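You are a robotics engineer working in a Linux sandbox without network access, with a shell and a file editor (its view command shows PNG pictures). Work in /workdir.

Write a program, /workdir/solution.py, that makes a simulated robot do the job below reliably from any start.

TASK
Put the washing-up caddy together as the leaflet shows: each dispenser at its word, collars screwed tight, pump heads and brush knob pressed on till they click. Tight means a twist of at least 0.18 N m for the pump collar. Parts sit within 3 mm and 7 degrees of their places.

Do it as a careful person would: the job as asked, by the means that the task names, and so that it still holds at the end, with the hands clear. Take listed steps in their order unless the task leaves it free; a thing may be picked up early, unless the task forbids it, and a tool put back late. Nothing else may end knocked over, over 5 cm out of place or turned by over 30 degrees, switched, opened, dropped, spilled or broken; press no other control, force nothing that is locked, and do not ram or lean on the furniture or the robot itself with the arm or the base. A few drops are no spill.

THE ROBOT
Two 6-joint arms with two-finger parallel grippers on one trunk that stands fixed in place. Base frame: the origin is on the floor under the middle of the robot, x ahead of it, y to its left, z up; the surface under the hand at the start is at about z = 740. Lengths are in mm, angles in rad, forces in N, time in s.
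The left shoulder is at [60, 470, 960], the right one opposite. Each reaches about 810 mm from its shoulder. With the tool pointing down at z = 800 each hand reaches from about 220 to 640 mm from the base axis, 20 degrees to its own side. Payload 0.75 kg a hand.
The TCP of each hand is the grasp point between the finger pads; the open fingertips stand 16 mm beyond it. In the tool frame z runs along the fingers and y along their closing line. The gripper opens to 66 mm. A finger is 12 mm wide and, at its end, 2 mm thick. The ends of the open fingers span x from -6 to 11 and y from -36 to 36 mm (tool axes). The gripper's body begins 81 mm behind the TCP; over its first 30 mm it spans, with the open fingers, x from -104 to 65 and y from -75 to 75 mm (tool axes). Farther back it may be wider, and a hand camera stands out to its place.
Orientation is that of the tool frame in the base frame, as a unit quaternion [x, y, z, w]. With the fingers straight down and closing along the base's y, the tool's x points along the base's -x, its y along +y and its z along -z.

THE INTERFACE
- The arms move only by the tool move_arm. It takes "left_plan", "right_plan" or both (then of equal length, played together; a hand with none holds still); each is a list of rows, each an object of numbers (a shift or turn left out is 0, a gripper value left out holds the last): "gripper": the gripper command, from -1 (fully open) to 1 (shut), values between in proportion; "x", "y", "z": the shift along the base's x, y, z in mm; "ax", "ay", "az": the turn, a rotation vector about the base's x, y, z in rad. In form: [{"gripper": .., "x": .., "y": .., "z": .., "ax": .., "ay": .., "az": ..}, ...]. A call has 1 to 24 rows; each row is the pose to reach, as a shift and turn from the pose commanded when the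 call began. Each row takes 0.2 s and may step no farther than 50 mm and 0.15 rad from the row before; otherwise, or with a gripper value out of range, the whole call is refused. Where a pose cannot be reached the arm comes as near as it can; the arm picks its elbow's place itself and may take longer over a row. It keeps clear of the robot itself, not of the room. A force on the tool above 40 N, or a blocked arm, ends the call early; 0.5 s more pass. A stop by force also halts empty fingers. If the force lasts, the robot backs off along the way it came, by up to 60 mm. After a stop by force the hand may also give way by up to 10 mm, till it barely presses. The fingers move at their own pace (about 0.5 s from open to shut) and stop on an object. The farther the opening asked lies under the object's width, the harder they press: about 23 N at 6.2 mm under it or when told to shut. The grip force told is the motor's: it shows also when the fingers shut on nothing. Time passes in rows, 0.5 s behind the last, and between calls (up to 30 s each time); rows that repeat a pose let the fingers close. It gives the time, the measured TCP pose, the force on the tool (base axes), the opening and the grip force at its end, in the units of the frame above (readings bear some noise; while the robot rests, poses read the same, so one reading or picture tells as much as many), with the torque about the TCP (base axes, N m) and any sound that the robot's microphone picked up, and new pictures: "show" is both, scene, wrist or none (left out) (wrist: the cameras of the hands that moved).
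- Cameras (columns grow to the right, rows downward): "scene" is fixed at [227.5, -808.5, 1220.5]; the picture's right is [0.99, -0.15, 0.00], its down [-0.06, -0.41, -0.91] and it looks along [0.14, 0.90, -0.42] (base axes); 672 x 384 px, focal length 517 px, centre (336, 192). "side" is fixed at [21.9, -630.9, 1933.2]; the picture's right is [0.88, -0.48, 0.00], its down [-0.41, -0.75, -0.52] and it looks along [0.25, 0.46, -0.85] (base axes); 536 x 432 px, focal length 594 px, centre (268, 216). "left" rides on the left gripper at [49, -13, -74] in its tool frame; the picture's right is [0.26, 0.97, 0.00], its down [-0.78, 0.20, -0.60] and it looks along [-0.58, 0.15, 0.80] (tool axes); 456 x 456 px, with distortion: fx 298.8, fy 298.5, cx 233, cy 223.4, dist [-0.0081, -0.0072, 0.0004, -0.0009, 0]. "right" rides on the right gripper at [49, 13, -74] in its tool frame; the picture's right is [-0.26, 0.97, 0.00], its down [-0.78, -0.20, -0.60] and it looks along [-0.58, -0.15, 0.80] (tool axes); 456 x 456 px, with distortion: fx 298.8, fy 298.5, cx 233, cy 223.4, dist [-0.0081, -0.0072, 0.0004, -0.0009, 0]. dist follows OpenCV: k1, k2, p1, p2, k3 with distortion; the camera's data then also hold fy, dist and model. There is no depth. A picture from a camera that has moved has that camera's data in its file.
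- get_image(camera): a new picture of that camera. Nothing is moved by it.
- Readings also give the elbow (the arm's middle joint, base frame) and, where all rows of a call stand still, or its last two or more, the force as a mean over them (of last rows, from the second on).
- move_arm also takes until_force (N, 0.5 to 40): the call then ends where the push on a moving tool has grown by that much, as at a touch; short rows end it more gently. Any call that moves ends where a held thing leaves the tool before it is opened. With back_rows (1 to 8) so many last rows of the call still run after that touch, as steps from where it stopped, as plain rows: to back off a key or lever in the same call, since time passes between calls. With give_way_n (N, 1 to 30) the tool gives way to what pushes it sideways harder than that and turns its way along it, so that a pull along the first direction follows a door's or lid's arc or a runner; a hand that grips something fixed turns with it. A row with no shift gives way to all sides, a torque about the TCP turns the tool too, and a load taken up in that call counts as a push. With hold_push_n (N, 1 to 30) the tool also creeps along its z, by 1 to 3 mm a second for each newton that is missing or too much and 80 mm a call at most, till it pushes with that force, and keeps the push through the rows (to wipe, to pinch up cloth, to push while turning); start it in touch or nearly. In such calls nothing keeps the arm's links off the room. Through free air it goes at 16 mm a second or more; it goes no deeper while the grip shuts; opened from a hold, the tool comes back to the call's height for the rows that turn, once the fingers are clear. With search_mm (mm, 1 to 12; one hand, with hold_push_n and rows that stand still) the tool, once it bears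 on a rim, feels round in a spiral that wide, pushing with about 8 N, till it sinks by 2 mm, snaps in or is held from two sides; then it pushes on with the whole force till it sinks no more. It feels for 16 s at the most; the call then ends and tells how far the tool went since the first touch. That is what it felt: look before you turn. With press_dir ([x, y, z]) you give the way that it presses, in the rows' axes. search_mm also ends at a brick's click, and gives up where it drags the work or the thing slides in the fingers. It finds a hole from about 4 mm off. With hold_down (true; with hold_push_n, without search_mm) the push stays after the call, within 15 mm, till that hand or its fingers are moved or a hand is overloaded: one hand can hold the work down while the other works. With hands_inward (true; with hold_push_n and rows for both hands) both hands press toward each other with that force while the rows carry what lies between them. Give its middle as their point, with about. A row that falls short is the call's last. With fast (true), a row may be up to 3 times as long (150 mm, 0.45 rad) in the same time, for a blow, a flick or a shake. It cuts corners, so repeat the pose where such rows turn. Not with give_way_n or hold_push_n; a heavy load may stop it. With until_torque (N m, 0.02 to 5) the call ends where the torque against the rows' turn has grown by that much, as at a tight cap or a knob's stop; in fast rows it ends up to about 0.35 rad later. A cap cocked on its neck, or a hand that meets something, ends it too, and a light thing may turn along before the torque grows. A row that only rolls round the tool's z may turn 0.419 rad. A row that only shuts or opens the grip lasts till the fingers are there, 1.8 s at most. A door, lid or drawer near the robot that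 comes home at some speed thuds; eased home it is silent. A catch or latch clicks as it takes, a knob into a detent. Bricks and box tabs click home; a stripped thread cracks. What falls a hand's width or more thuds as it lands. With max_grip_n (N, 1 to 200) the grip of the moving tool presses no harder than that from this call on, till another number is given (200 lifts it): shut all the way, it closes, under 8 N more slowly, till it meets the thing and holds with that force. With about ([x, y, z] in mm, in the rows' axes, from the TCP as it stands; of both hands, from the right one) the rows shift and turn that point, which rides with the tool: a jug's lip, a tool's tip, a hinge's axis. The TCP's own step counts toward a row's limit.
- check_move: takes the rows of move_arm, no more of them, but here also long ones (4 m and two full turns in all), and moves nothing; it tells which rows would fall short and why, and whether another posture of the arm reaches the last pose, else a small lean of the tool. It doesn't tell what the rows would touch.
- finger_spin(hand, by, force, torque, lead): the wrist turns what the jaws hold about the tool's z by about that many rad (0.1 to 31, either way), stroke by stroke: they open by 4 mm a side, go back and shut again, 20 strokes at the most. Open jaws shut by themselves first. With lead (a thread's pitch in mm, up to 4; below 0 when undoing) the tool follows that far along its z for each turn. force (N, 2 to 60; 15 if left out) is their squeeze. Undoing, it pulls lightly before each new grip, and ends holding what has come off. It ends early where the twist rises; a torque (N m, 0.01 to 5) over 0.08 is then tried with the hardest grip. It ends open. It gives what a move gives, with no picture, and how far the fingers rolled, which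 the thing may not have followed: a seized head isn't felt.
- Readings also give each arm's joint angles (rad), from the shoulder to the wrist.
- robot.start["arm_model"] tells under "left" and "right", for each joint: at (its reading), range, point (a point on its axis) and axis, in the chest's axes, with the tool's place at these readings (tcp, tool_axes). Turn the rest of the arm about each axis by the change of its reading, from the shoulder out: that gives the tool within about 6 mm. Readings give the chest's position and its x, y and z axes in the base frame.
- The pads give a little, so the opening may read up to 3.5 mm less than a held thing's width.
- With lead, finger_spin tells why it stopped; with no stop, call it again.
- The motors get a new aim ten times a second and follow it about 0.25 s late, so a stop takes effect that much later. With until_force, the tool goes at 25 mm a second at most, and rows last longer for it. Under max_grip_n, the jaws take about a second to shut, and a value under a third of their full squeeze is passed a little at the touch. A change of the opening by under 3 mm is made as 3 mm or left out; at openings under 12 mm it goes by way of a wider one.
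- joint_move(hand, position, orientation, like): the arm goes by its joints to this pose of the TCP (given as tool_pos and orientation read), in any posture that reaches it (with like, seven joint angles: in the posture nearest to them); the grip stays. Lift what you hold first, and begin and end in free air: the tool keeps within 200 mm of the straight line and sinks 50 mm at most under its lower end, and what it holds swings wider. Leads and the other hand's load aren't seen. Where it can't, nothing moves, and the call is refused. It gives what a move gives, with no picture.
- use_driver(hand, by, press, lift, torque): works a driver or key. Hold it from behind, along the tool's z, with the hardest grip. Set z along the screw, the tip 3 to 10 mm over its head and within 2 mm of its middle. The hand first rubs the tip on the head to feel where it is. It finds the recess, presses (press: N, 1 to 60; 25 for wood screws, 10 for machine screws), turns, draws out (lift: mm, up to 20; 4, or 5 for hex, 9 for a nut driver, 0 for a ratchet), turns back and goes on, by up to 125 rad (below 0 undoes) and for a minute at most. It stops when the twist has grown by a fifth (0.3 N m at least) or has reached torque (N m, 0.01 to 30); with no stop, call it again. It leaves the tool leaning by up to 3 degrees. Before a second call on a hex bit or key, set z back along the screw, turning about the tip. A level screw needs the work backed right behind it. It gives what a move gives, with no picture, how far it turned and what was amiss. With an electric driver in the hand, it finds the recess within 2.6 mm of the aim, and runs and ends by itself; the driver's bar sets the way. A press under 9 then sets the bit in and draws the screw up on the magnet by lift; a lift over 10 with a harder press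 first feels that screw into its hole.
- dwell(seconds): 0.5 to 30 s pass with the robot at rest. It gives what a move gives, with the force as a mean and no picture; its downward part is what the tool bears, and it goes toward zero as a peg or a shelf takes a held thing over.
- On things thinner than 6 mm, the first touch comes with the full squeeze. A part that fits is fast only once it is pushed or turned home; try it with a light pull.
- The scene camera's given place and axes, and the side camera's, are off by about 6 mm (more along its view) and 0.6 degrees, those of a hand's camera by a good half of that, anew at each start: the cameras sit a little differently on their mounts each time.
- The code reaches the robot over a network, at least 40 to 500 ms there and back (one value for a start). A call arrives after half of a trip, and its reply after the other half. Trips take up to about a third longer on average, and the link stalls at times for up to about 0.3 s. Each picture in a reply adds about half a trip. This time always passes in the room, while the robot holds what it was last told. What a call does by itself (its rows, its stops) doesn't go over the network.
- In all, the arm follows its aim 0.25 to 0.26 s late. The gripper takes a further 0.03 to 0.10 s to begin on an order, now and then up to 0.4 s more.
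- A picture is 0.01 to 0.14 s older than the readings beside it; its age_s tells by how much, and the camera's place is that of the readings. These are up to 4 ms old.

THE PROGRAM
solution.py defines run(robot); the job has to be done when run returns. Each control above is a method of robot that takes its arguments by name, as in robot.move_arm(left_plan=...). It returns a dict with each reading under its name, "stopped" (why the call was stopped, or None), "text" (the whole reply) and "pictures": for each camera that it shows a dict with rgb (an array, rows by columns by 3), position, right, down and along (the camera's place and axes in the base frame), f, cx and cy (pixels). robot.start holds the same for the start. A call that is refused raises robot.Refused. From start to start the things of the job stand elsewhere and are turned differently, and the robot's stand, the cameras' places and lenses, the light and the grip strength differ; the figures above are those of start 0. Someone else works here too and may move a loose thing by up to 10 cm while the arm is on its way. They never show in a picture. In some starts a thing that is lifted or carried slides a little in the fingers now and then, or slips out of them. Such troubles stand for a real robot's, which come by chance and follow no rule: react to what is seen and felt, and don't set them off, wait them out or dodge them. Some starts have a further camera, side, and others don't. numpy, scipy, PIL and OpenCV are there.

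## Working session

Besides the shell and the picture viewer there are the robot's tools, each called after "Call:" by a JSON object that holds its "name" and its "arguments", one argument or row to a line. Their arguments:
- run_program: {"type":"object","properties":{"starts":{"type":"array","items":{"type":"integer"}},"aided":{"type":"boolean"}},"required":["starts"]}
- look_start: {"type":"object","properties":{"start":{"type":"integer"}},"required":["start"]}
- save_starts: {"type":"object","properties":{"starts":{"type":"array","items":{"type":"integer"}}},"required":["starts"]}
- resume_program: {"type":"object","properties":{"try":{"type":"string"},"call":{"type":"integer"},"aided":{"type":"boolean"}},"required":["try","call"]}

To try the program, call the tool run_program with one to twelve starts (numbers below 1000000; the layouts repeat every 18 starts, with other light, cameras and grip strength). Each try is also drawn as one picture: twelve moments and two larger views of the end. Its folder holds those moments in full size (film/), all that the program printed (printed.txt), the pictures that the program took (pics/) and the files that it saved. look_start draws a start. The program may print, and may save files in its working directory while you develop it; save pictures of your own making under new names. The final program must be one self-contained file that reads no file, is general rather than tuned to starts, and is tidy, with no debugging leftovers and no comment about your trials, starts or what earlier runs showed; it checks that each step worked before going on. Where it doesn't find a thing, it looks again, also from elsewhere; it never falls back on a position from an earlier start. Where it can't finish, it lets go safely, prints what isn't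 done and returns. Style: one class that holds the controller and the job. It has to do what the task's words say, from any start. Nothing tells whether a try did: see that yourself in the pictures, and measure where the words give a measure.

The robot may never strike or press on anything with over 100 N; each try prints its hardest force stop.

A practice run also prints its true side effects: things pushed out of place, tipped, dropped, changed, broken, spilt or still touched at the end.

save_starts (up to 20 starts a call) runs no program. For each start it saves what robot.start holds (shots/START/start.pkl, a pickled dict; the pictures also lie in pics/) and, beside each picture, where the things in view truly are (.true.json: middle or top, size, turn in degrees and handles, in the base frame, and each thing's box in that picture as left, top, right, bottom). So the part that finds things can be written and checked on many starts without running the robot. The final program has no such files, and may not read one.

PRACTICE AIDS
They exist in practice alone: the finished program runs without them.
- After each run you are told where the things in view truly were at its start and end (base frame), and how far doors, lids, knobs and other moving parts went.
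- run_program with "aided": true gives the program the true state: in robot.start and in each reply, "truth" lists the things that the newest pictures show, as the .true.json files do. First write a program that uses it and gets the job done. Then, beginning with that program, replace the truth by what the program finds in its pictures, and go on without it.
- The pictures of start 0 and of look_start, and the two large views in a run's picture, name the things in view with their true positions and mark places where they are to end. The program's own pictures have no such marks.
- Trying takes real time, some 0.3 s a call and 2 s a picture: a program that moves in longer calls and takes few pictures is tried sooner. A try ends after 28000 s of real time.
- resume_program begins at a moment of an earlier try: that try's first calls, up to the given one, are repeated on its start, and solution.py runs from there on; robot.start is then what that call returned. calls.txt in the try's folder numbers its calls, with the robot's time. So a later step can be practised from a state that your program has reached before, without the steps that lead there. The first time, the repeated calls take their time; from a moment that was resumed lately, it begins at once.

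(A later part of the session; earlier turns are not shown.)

```bash
cd /workdir && ls && wc -l src/*.py && cat src/a_geometry.py src/b_shapes.py
```

```text
_resume.py
build.sh
dev.py
e1.py
e2.py
e3.py
e4.py
e5.py
e6.py
ed1.py
ed2.py
ed3.py
ed4.py
ed5.py
ed6.py
fit1.py
fit2.py
fit3.py
fit4.py
fit5.py
fit6.py
fit7.py
fit8.py
fs.py
job.py
kin.py
lay.py
lg.sh
log.txt
mk.sh
off.py
old_handicaps.pkl
pics
res.py
runs
sect.py
shots
show.py
show2.py
shp.py
solution.py
src
src_old_a
src_old_b
src_old_c
src_old_d
src_old_e
start0
sub.py
t1.py
t10.py
t11.py
t12.py
t13.py
t14.py
t15.py
t16.py
t17.py
t18.py
t19.py
t2.py
t20.py
t21.py
t22.py
t23.py
t24.py
t25.py
t26.py
t27.py
t28.py
t29.py
t3.py
t30.py
t31.py
t4.py
t5.py
t6.py
t7.py
t8.py
t9.py
tools.py
tr.py
v
vis.py
x1.py
x2.py
x3.py
x4.py
x5.py
x6.py
xc.py
xlib.py
   189 src/a_geometry.py
   331 src/b_shapes.py
   258 src/c_pictures.py
   325 src/d_sense.py
   173 src/e_move.py
   231 src/f_plan.py
   190 src/g_look.py
   387 src/h_handle.py
    10 src/z_run.py
  2094 total
"""Puts the washing-up caddy together as its leaflet shows.

The outlines of the parts are fitted to the pictures of the hand cameras. One Kalman filter
holds the places of all parts and the errors of both arms, so every look also calibrates the
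arm that takes it. Lengths are in mm, angles in rad; a pose is a 4 x 4 matrix.
"""
from contextlib import contextmanager, suppress
from functools import lru_cache
from types import SimpleNamespace as Record

import cv2
import numpy as np
from scipy.spatial.transform import Rotation

cv2.setNumThreads(1)

TABLE = 740.0
UP = np.array([0.0, 0, 1])
HANDS = ("left", "right")
OTHER = {"left": "right", "right": "left"}
SIDE = {"left": 1, "right": -1}


# ---------------------------------------------------------------- poses

def pose(shift=(0, 0, 0), turn=(0, 0, 0)):
    """The pose, or stack of poses, with this shift and rotation vector."""
    shift, turn = np.broadcast_arrays(np.asarray(shift, float), np.asarray(turn, float))
    out = np.tile(np.eye(4), shift.shape[:-1] + (1, 1))
    matrices = Rotation.from_rotvec(turn.reshape(-1, 3).copy()).as_matrix()
    out[..., :3, :3] = matrices.reshape(shift.shape + (3,))
    out[..., :3, 3] = shift
    return out


def spin(axis, angle):
    """A turn, or stack of turns, about the x (0), y (1) or z (2) axis."""
    out = np.tile(np.eye(4), np.shape(angle) + (1, 1))
    i, j = (axis + 1) % 3, (axis + 2) % 3
    out[..., i, i] = out[..., j, j] = np.cos(angle)
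    out[..., j, i], out[..., i, j] = np.sin(angle), -np.sin(angle)
    return out


def twist(step):
    return pose(step[..., :3], step[..., 3:])


def untwist(frame):
    return np.r_[frame[:3, 3], Rotation.from_matrix(frame[:3, :3]).as_rotvec()]


def inverse(frame):
    return np.linalg.inv(frame)


def carry(frame, points):
    """Points, given in a frame, as seen from outside it."""
    points = np.asarray(points, float)
    if frame.ndim == 2:
        return points @ frame[:3, :3].T + frame[:3, 3]
    return points @ frame[..., :3, :3].swapaxes(-1, -2) + frame[..., None, :3, 3]


def adjoint(frame):
    """Maps a small motion, given in a frame, to the same motion as seen from outside it."""
    turn = frame[:3, :3]
    return np.block([[turn, np.cross(frame[:3, 3], turn.T).T], [np.zeros((3, 3)), turn]])


def raised(frame, height):
    return pose([0, 0, height]) @ frame


def heading(frame):
    return np.arctan2(frame[1, 0], frame[0, 0])


def lean(frame):
    return np.arccos(np.clip(frame[..., 2, 2], -1, 1))


def way_up(frame):
    """The room's z as seen from a frame, rounded."""
    return frame[2, :3].round(2) if lean(frame) > 0.12 else UP


def stands(frame):
    return lean(frame) < 0.06 and frame[2, 3] < TABLE + 3


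def upright(frame, height=TABLE):
    return pose([frame[0, 3], frame[1, 3], height], [0, 0, heading(frame)])


def length(vectors):
    return np.linalg.norm(vectors, axis=-1)


def unit(vectors):
    return vectors / np.maximum(length(vectors), 1e-9)[..., None]


def wrap(angle, period=2 * np.pi):
    return (angle + period / 2) % period - period / 2


def pointing(place, azimuth, tilt=0):
    """A tool pose: fingers down, camera looking toward the azimuth, fingertips tilted that way."""
    return pose(place) @ spin(2, azimuth) @ spin(1, np.pi - tilt)


# ---------------------------------------------------------------- the arms

SHOULDER = {hand: np.array([60.0, 470.0 * SIDE[hand], 960.0]) for hand in HANDS}
UPPER_ARM, FOREARM, TOOL = np.array([59.55, 0, 300.0]), 300.0, 199.8
JOINTS = [0, 1, 3, 4, 5, 6]
JOINT_LOW = np.array([-3.0, -1.7, 0.42, -2.0, 0.1, -2.95])
JOINT_HIGH = np.array([3.0, 1.215, 2.9, 2.0, 2.1, 2.95])
JOINT_MARGIN = np.array([0.06, 0.025, 0.06, 0.06, 0.06, 0.06])
FRICTION = np.array([2.7, 13.0, 8.0, 1.7, 2.3, 4.5]) / 1000
STIFFNESS = np.array([300, 320, 350, 60, 100, 10]) * 1000.0
LINKS = pose([[0, 0, 0], [0, 0, 0], UPPER_ARM, [0, 0, FOREARM], [0, 0, 0], [0, 0, 0], [0, 0, TOOL]])
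AXES = (2, 1, 1, 2, 1, 2)


def senses(hand):
    return np.array([-SIDE[hand] if axis == 2 else 1 for axis in AXES])


def chain(hand, joints):
    """The frames of the six joints and of the tool."""
    frames, frame = [], pose(SHOULDER[hand])
    for link, axis, angle in zip(LINKS, AXES, np.moveaxis(joints * senses(hand), -1, 0)):
        frame = frame @ link @ spin(axis, angle)
        frames.append(frame)
    return frames + [frame @ LINKS[6]]


def forward(hand, joints):
    return chain(hand, joints)[-1]


def jacobian(hand, joints, point):
    """How each joint shifts a point that rides on the tool, and how it turns the tool."""
    frames = chain(hand, joints)
    axes = np.array([frame[:3, axis] for frame, axis in zip(frames, AXES)]) * senses(hand)[:, None]
    return np.c_[np.cross(axes, [point - frame[:3, 3] for frame in frames[:6]]), axes].T


def backward(hand, tool):
    """The joints for a tool pose or a stack of them; NaN where it is out of reach."""
    wrist = tool[..., :3, 3] - TOOL * tool[..., :3, 2] - SHOULDER[hand]
    upper, crook = length(UPPER_ARM), np.arctan2(UPPER_ARM[0], UPPER_ARM[2])
    cosine = (length(wrist) ** 2 - upper ** 2 - FOREARM ** 2) / (2 * upper * FOREARM)
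    bend = np.where(abs(cosine) <= 1, np.arccos(np.clip(cosine, -1, 1)), np.nan)
    waist = np.arctan2(wrist[..., 1], wrist[..., 0])
    shoulder = (np.arctan2(length(wrist[..., :2]), wrist[..., 2]) - crook
                - np.arctan2(FOREARM * np.sin(bend), upper + FOREARM * np.cos(bend)))
    rest = spin(1, -shoulder - bend - crook) @ spin(2, -waist) @ tool
    joints = [waist, shoulder, bend + crook, np.arctan2(rest[..., 1, 2], rest[..., 0, 2]),
              np.arccos(np.clip(rest[..., 2, 2], -1, 1)), np.arctan2(rest[..., 2, 1], -rest[..., 2, 0])]
    return np.stack(joints, -1) * senses(hand)


def read_joints(hand, reading):
    """The joint angles, refined by the finer readings of the tool and the elbow."""
    joints = np.array(reading[hand + "_joint angles"])[JOINTS]
    frames = chain(hand, joints)
    tool, elbow = frames[6], frames[2][:3, 3]
    turn = Rotation.from_quat(reading[hand + "_orientation"]) * Rotation.from_matrix(tool[:3, :3]).inv()
    slopes = np.vstack([jacobian(hand, joints, tool[:3, 3]),
                        jacobian(hand, joints, elbow)[:3] * [1, 1, 0, 0, 0, 0], np.eye(6)])
    misses = np.r_[reading[hand + "_tool_pos"] - tool[:3, 3], turn.as_rotvec(),
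                   reading[hand + "_elbow"] - elbow, np.zeros(6)]
    noise = np.repeat([0.07, 0.0006, 0.3, 0.0006], [3, 3, 3, 6])
    return joints + np.linalg.lstsq(slopes / noise[:, None], misses / noise, rcond=None)[0]


def sag(hand, joints):
    """How far the joints sink from their aim under the arm's weight."""
    frames = chain(hand, joints)
    ahead = frames[0][..., :2, 0]
    elbow, wrist = (((frames[i][..., :2, 3] - SHOULDER[hand][:2]) * ahead).sum(-1) for i in (2, 3))
    out = np.zeros(np.shape(joints))
    out[..., 1], out[..., 2], out[..., 4] = 4.2e-5 * elbow + 2.4e-5 * wrist, 1e-5 * (wrist - elbow), 0.005
    return out


# ---------------------------------------------------------------- shapes

def lathe(profile, x=0, sides=32):
    """Rings of points round an upright axis, from (radius, height) pairs."""
    angles = np.arange(sides) * 2 * np.pi / sides
    circle = np.c_[np.cos(angles), np.sin(angles)] * (1 + (np.pi / sides) ** 2 / 3)
    return np.array([np.c_[circle * radius + [x, 0], np.full(sides, z)] for radius, z in profile])


def prism(profile, x=0, y=0, bevel=0):
    """Rectangular rings of points, from (half length, half width, height) triples."""
    rings = []
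    for a, b, z in profile:
        cut = min(bevel, a, b)
        half = np.array([(a, b - cut), (a - cut, b), (cut - a, b), (-a, b - cut)] if bevel else [(a, b), (-a, b)])
        rings.append(np.c_[np.r_[half, -half] + [x, y], np.full(2 * len(half), z)])
    return np.array(rings)


def box(a, b, low, high, y=0, bevel=0):
    sides = [(a - bevel, b - bevel, low), (a, b, low + bevel), (a, b, high - bevel), (a - bevel, b - bevel, high)]
    return prism([(0, 0, low)] + (sides if bevel else sides[1:3]) + [(0, 0, high)], 0, y, bevel)


def well(x, a, b, top):
    rim = [(4.1, 10.4), (4.1, top), (0, top - 2), (0, 10.4)]
    return prism([(a + out, b + out, z) for out, z in rim], x)


def mesh(lofts, crease=62):
    """Faces and edges over stacks of rings; an edge sharper than the crease shows as a line."""
    corners, faces, edges, sides = [], [], [], []
    for loft in lofts:
        rings, count = loft.shape[:2]
        first_corner, first_face = sum(map(len, corners)), sum(map(len, faces))
        ring, place = np.mgrid[:rings - 1, :count]
        here, beside = ring * count + place, ring * count + (place + 1) % count
        corners.append(loft.reshape(-1, 3))
        faces.append(first_corner + np.dstack([here, beside, beside + count, here + count]).reshape(-1, 4))
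        edges.append(first_corner + np.r_[np.dstack([beside, beside + count]),
                                          np.dstack([here, beside])[1:]].reshape(-1, 2))
        sides.append(first_face + np.r_[np.dstack([here, beside]),
                                        np.dstack([here, here - count])[1:]].reshape(-1, 2))
    corners, faces, edges, sides = map(np.concatenate, (corners, faces, edges, sides))
    quads, ends = corners[faces], corners[edges]
    spans = np.cross(quads[:, 2] - quads[:, 0], quads[:, 3] - quads[:, 1])
    normals = unit(spans)
    fold = (normals[sides[:, 0]] * normals[sides[:, 1]]).sum(1)
    real = (fold < 0.9999) & (length(normals[sides]).min(1) > 0.5) & (length(ends[:, 0] - ends[:, 1]) > 1e-3)
    middle = (corners.min(0) + corners.max(0)) / 2
    return Record(quads=quads, normals=normals, levels=(normals * quads.mean(1)).sum(1), ends=ends[real],
                  sides=sides[real], sharp=fold[real] < np.cos(np.radians(crease)), areas=length(spans) / 2,
                  middle=middle, radius=length(corners - middle).max())


def outline(shape, eye, step):
    """Points and directions along the edges that face the eye, about one step of angle apart."""
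    facing = (shape.normals @ eye > shape.levels)[shape.sides].sum(1)
    start, end = shape.ends[(facing == 1) | ((facing == 2) & shape.sharp)].swapaxes(0, 1)
    sight = (start + end) / 2 - eye
    spans = length(np.cross(end - start, sight)) / length(sight) ** 2
    passed = np.cumsum(spans)
    marks = np.arange(step / 2, spans.sum(), step)
    edge = np.searchsorted(passed[:-1], marks)
    along = (end - start)[edge]
    return end[edge] - along * ((passed[edge] - marks) / spans[edge])[:, None], unit(along)


def hides(shape, frame, points):
    """Which of the points a shape hides; all is given as seen from the camera."""
    hidden = np.zeros(len(points), bool)
    near = length(np.cross(unit(points), carry(frame, shape.middle))) < shape.radius
    if near.any():
        back = inverse(frame)
        eye, local = back[:3, 3], carry(back, points[near])
        front = shape.normals @ eye > shape.levels
        behind = local @ shape.normals[front].T < shape.levels[front] - 0.3
        quads = shape.quads[front] - eye
        for wall in np.cross(quads, np.roll(quads, -1, 1)).swapaxes(0, 1):
            behind &= (local - eye) @ wall.T <= 1e-3
        hidden[near] = behind.any(1)
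    return hidden


def slab(a, b, low, high, x=0, y=0):
    """A box to keep clear of: middle, half sizes and the radius of its upright edges."""
    return [x, y, (low + high) / 2, a, b, (high - low) / 2, 0]


def drum(radius, low, high, x=0):
    return [x, 0, (low + high) / 2, radius, radius, (high - low) / 2, radius]


def walls(x, a, b, top):
    return [solid for sign in (-1, 1) for solid in (slab(2, b + 4, 10, top, x + sign * (a + 2)),
                                                    slab(a + 4, 2, 10, top, x, sign * (b + 2)))]


def gaps(solids, points):
    """The distance of each point from the nearest of the solids; below zero inside."""
    over = abs(points[..., None, :] - solids[:, :3]) - solids[:, 3:6]
    flat = over[..., :2] + solids[:, 6:]
    across = length(np.maximum(flat, 0)) + np.minimum(flat.max(-1), 0) - solids[:, 6]
    outside = np.hypot(np.maximum(across, 0), np.maximum(over[..., 2], 0))
    return (outside + np.minimum(np.maximum(across, over[..., 2]), 0)).min(-1)


def skin(solids, step):
    """Points spread over the surfaces of the solids."""
    points = []
    for solid in np.array(solids, float):
        axes = [np.linspace(-1, 1, int(np.ceil(2 * half / step)) + 1) for half in solid[3:6]]
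        grid = np.stack(np.meshgrid(*axes), -1).reshape(-1, 3)
        grid = grid[abs(grid).max(1) == 1]
        if solid[6]:
            grid[:, :2] = unit(grid[:, :2]) * abs(grid[:, :2]).max(1, keepdims=True)
        points.append(solid[:3] + grid * solid[3:6])
    return np.concatenate(points)


def finger_loft(sign):
    sections = [(0, 0, 18, 18, -80), (-22, 22, 9.5, 29, -80), (-22, 33.4, 7.6, 29, -61),
                (-22.8, 33.4, 6.7, 28.2, -51.7), (-20.75, 19.2, 5.3, 25.2, -37.9),
                (-1.73, 8.23, 0.1, 1.76, 16), (3, 3, 1, 1, 16)]
    loft = np.array([[(near, outer, z), (far, outer, z), (far, inner, z), (near, inner, z)]
                     for far, near, inner, outer, z in sections])
    return loft[:, ::sign] * [1, sign, 1]


@lru_cache(64)
def finger_pair(opening):
    return Record(shape=mesh([finger_loft(sign) + [0, sign * opening / 2, 0] for sign in (1, -1)], 180))


FINGER_SKIN = np.concatenate([np.linspace(finger_loft(1)[5], finger_loft(1)[4], 10).reshape(-1, 3),
                              np.linspace(finger_loft(1)[3], finger_loft(1)[1], 4).reshape(-1, 3), [[3, 1.8, 16]]])
GRIPPER = np.array([slab(30, 75, -118, -81), slab(30, 26, -150, -92, -74), slab(14, 24, -92, -65, 51),
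                    slab(34, 32, -235, -118)])
GRIPPER_SKIN = skin(GRIPPER, 22)
PAD = np.array([3.0, 0, 8])
ROUND = 24
NOTCH = 2 * np.pi / ROUND
NOTCHES = spin(2, np.arange(ROUND) * NOTCH)
TILTS = np.radians(np.r_[-165:-30:15, -30:70:5, 75:181:15])
DETOUR, RISKY = 1.0, 8.0


def hand_skin(opening):
    """Points on the gripper, and the room that each needs round it."""
    finger = FINGER_SKIN + [0, opening / 2, 0]
    return np.r_[finger, finger * [1, -1, 1], GRIPPER_SKIN], np.repeat([0, 7], [2 * len(finger), len(GRIPPER_SKIN)])


def hand_solids(opening):
    sections = FINGER_SKIN[:-1].reshape(-1, 4, 3) + [0, opening / 2, 0]
    pieces = np.concatenate([sections[:-1], sections[1:]], 1)
    finger = np.c_[(pieces.max(1) + pieces.min(1)) / 2, np.ptp(pieces, axis=1) / 2, np.zeros(len(pieces))]
    return np.r_[finger, finger * [1, -1, 1, 1, 1, 1, 1], GRIPPER]


def hand_room(frame, own, other):
    """The room between a hand and another that has this pose relative to it, given their openings."""
    points, padding = hand_skin(other)
    return (gaps(hand_solids(own), carry(frame, points)) - 2 * padding).min()


def grip_at(point, width, closing="", handicap=0):
    """A place to hold a part; the fingers close along its x, y or z axis, or else any way across z."""
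    frames = pose(point) @ spin(0, np.pi / 2 * (closing == "z")) @ NOTCHES
    square = abs(frames[:, "xyz".find(closing), 1]) > 0.999 if closing else np.ones(ROUND, bool)
    return Record(frames=frames, square=square, width=width, handicap=handicap)


def sort(lofts, solids, rims, turns, grips=(), rests=(), crease=62, swing=np.pi, apart=(7, 7), doubt=2.5, play=14,
         skews=(0,), rolls=(0,)):
    """A kind of part: its looks, its bulk, the level rims that show from above, its symmetry and its grips.

    Besides upright it can lie in its rests: spun about z, then tipped about y, by so many degrees.
    The grasps are the tool's poses on the part, by slant, grip, azimuth and tilt. In all slants
    but the first the fingers, wider than the part by the play, meet it skewed or rolled by some
    notches, and turn it square as they close.
    """
    solids = np.array(solids, float)
    slants = [(skew, roll) for skew in skews for roll in rolls]
    grasps = np.array([[grip.frames[:, None] @ spin(2, skew * NOTCH) @ spin(0, roll * NOTCH)
                        @ pointing([0, 0, 0], 0, TILTS) @ pose(-PAD) for grip in grips] for skew, roll in slants])

    @lru_cache(8)
    def handicaps(*up):
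        """What speaks against each grasp when this is the way up from the part.

        The hand comes straight down to an upright part, and else along its fingers.
        """
        out, erect = np.full(grasps.shape[:4], np.inf), up[2] == 1
        sideways, slope, down = np.moveaxis(-np.array(up) @ grasps[0, ..., :3, :3], -1, 0)
        tilt = np.arctan2(sideways, down)
        for index, grip in enumerate(grips):
            able = grip.square[:, None] & (abs(slope[index]) < 0.5) & (tilt[index] > -0.8) & (tilt[index] < 1.15)
            able[able] = gaps(solids, carry(grasps[0, index, able], hand_skin(grip.width + 5)[0])).min(-1) > 2.3
            points, padding = hand_skin(min(grip.width + (play if erect else 10), 66))
            for slant, (skew, roll) in enumerate(slants if erect else slants[:1]):
                tools = grasps[slant, index, able]
                way = np.arange(0, 60, 6)[:, None, None, None] * (UP if erect else -tools[:, None, :3, 2])
                free = gaps(solids, carry(tools, points[padding == 0]) + way).min((0, 2)) > 2
                free &= (gaps(solids, carry(tools, points)) - padding).min(1) > 2
                out[slant, index, able] = np.where(free, grip.handicap + 0.7 * abs(skew) + 2 * abs(roll), np.inf)
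        return out + (tilt < -0.53)

    return Record(shape=mesh(lofts, crease), solids=solids, towers=solids + [0, 0, -100, 0, 0, 100, 0],
                  skin=skin(solids, 14), rims=rims, turns=turns, swing=swing / turns, apart=apart, doubt=doubt,
                  rests=np.radians([(0, 0), *rests]), play=play, grasps=grasps, handicaps=handicaps,
                  widths=[grip.width for grip in grips])


def ring(radius, z, x=0):
    return lathe([(radius, z)], x, 24)[0]


def frame_of(a, b, z, x=0, y=0):
    return prism([(a, b, z)], x, y)[0]


GRID_BARS = np.linspace(-34.6, 34.6, 8)
KINDS = {
    "base": sort(
        [prism([(140, 46, 0), (140, 46, 8.8), (138.3, 44.3, 10.5), (0, 0, 10.5)]),
         well(-108.1, 25.5, 25.5, 30.7), well(-42.1, 25.5, 25.5, 30.7), well(33.65, 33.8, 37.8, 40.6),
         lathe([(32.5, 10.4), (32.5, 18.2), (28.3, 17.6), (28.3, 10.4)], 105.6)],
        [slab(140, 46, 0, 10), drum(32.3, 10, 18, 105.8)]
        + walls(-108, 25.6, 25.6, 31) + walls(-42, 25.6, 25.6, 31) + walls(33.7, 33.8, 37.8, 41),
        [frame_of(139.5, 45.7, 10), frame_of(28, 28, 31, -108), frame_of(28, 28, 31, -42),
         frame_of(36, 40, 41, 33.7), ring(30, 18, 106)], 1, crease=50),
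    "leaflet": sort(
        [carry(spin(1, 0.5), box(0.3, 210, 0, 298))],
        [slab(30, 215, 0, z + 20, 0.55 * z + 29) for z in range(0, 260, 20)],
        [np.array([[0, -210, 1], [0, 210, 1]])], 1, swing=0.3, apart=(7, 61), doubt=35),
    "block": sort([box(27.8, 59.8, 0, 72)], [slab(28, 60, 0, 72)], [frame_of(28, 60, 72)], 2),
    "bottle": sort(
        [box(25, 25, 0, 90.4, bevel=3.1), lathe([(12, 90.4), (12, 107), (11, 108), (9.4, 108), (9.4, 90.5)])],
        [slab(25, 25, 0, 90.5), drum(12, 90, 108)], [frame_of(24, 24, 90), ring(9, 108), ring(12, 108)], 4,
        [grip_at((0, 0, 103.5), 24), grip_at((0, 0, 80), 50, "x"), grip_at((0, 0, 80), 50, "y")], [(0, 90)]),
    "pump": sort(
        [lathe([(0, -98), (2.3, -98), (2.3, -34), (8, -34), (8, 0), (11.4, 0), (11.4, 3.1), (5.8, 3.1),
                (5.8, 36), (4.8, 37), (0, 37)], sides=24)],
        [drum(2.3, -98, -34), drum(8, -34, 0), drum(11.4, 0, 3), drum(5.8, 3, 37)],
        [ring(5.7, 37), ring(11.4, 3)], ROUND, [grip_at((0, 0, 24), 12), grip_at((0, 0, -20), 16)], [(0, 85)],
        crease=40),
    "collar": sort([lathe([(0, 14), (12.9, 14), (12.9, 0), (16, 0), (16, 15.7), (15.05, 17), (6.6, 17), (6.6, 16.9)])],
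                   [drum(16, 0, 17)], [ring(15, 17), ring(6.6, 17), ring(6.6, 17)], ROUND,
                   [grip_at((0, 0, 11), 32)], [(0, 90), (0, 180)], crease=50),
    "head": sort(
        [lathe([(0, 11), (5.9, 11), (5.9, 0), (10.4, 0), (10.4, 18.5), (8.9, 20), (0, 20)], sides=24),
         box(3.65, 12.5, 12.8, 19.1, -21.5, 0.8)],
        [drum(10.3, 0, 20), slab(3.7, 13, 14, 19, 0, -21.5)], [ring(10, 19), frame_of(3.6, 12, 19, 0, -22.5)], 1,
        [grip_at((0, 0, 12), 21), grip_at((0, -11.8, 14), 44.4, "y", 4.5)], [(0, 180), (11, 90), (169, 90)], crease=50),
    "grid": sort(
        [box(33.1, 2.6, 0, 6.1, y, 0.6) for y in GRID_BARS]
        + [prism([(33, 37, 0), (0, 0, 0)]), box(1.9, 35.8, 5, 42.5, 0, 0.6), box(4.95, 13.8, 41.1, 55.9, 0, 1.2)],
        [slab(33, 37, 0, 5.6), slab(2, 35.5, 5, 42), slab(5, 14, 41, 56)],
        [frame_of(33, 2.6, 5, 0, y) for y in GRID_BARS] + [frame_of(5, 14, 56), frame_of(2, 35, 42)], 2,
        [grip_at((0, 0, 51), 10, "x"), grip_at((0, 0, 52.5), 27.6, "y")]
        + [grip_at((0, y, 32), 3.8, "x", 4.5) for y in (-27, 27)] + [grip_at((x, 5, 3), 6, "z", 4.5) for x in (-26, 26)],
        [(0, 116), (90, 90)], doubt=5),
    "bar": sort([box(12.5, 35.2, 0, 53.8, bevel=2)], [slab(12.5, 35, 0, 54)], [frame_of(12, 34.5, 53)], 2,
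                [grip_at((0, y, 47), 25, "x", abs(y) / 60) for y in (-24, 0, 24)]
                + [grip_at((0, y, 27), 54, "z") for y in (-20, 20)], [(0, 90), (90, 90)],
                play=36, skews=(0, -1, 1, -2, 2), rolls=(0, -1, 1)),
    "dish": sort([lathe([(0, 0), (28, 0), (28, 23), (26.5, 24), (24.5, 24), (22.8, 21.6), (22.8, 5), (0, 5)])],
                 [drum(28, 0, 24)], [ring(28, 24), ring(22.7, 24)], ROUND, [grip_at((0, 0, 19), 56)],
                 [(0, 90), (0, 180)]),
    "brush": sort(
        [lathe([(0, 0), (21.2, 0), (21.2, 20.5), (22, 20.5), (22, 34), (20, 36), (5, 36), (5, 46.7), (3.8, 48),
                (0, 48)])],
        [drum(20.6, 0, 21), drum(22, 21, 36), drum(5, 36, 48)], [ring(22, 35), ring(4.9, 48)], ROUND,
        [grip_at((0, 0, 31), 44)], [(0, 88), (0, 143)], crease=35),
    "knob": sort([lathe([(0, 12), (5.1, 12), (5.1, 0), (11.8, 0), (11.8, 15.6), (16, 15.6), (16, 26.8), (11.1, 32), (0, 32)])],
                 [drum(11.3, 0, 15), drum(16, 15, 32)], [ring(11, 32), ring(16, 27)], ROUND,
                 [grip_at((0, 0, 26), 32)], [(0, 76), (0, 90), (0, 180)], crease=30, play=18, rolls=(0, -1, 1)),
}

# Each part's kind, and its lightness, redness and blueness compared with the table.
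PARTS = {
    "base": ("base", -0.55, -0.02, 0.04),
    "leaflet": ("leaflet", 0.25, 0.06, -0.12),
    "pump block": ("block", 0, 0.17, -0.21),
    "DISH dispenser": ("bottle", -0.25, -0.27, -0.29),
    "HANDS dispenser": ("bottle", 0.18, 0.07, -0.13),
    "soap": ("bar", -0.06, -0.28, 0.31),
    "brush": ("brush", 0.03, 0.16, -0.24),
    "knob": ("knob", -0.48, 0.55, -0.09),
    "grid": ("grid", 0.05, 0.02, -0.01),
    "dish": ("dish", 0.09, 0.02, -0.02),
    "pumice": ("bar", 0.15, 0.02, -0.04),
    "first head": ("head", -0.6, 0, 0.02),
    "second head": ("head", -0.6, 0, 0.02),
    "first collar": ("collar", -0.08, 0.03, -0.04),
    "second collar": ("collar", -0.08, 0.03, -0.04),
    "first pump": ("pump", 0.08, 0.02, -0.02),
    "second pump": ("pump", 0.08, 0.02, -0.02),
}


def step(part, host, seat, mouths, finish=None, play=8):
    """A part goes to a seat on its host.

    On the way down it has to be aimed at each of the mouths: (its height over the seat, the
    level on the part that enters there). The fingers let go of it with the play.
    """
    return Record(part=part, host=host, seat=pose(seat), mouths=mouths, finish=finish, play=play)


STEPS = [
    step("DISH dispenser", "base", (-108.1, 0, 10), [(21, 0)]),
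    step("HANDS dispenser", "base", (-42.1, 0, 10), [(21, 0)]),
    step("first pump", "DISH dispenser", (0, 0, 108), [(98, -98), (34, -34)]),
    step("second pump", "HANDS dispenser", (0, 0, 108), [(98, -98), (34, -34)]),
    step("first collar", "first pump", (0, 0, -4.4), [(41, 8), (24, 17)], "screw"),
    step("second collar", "second pump", (0, 0, -4.4), [(41, 8), (24, 17)], "screw"),
    step("first head", "first pump", (0, 0, 26.5), [(10.5, 0)], "press"),
    step("second head", "second pump", (0, 0, 26.5), [(10.5, 0)], "press"),
    step("grid", "base", (33.65, 0, 10), [(31, 0)]),
    step("pumice", "base", (14.6, 0, 16), [(50, 0), (25, 0), (6, 0)], play=6),
    step("soap", "base", (52.7, 0, 16), [(50, 0), (25, 0), (6, 0)], play=6),
    step("dish", "base", (105.6, 0, 10), [(8, 0)]),
    step("brush", "dish", (0, 0, 5), [(19, 0)]),
    step("knob", "brush", (0, 0, 36), [(12, 0)], "press"),
]
STEP_OF = {step.part: step for step in STEPS}
# The pumps cannot stand on the table; they wait in their block.
HOLES = {name: step(name, "pump block", (0, y, 109), [(61, -98)]) for name, y in (("first pump", 30), ("second pump", -30))}
```

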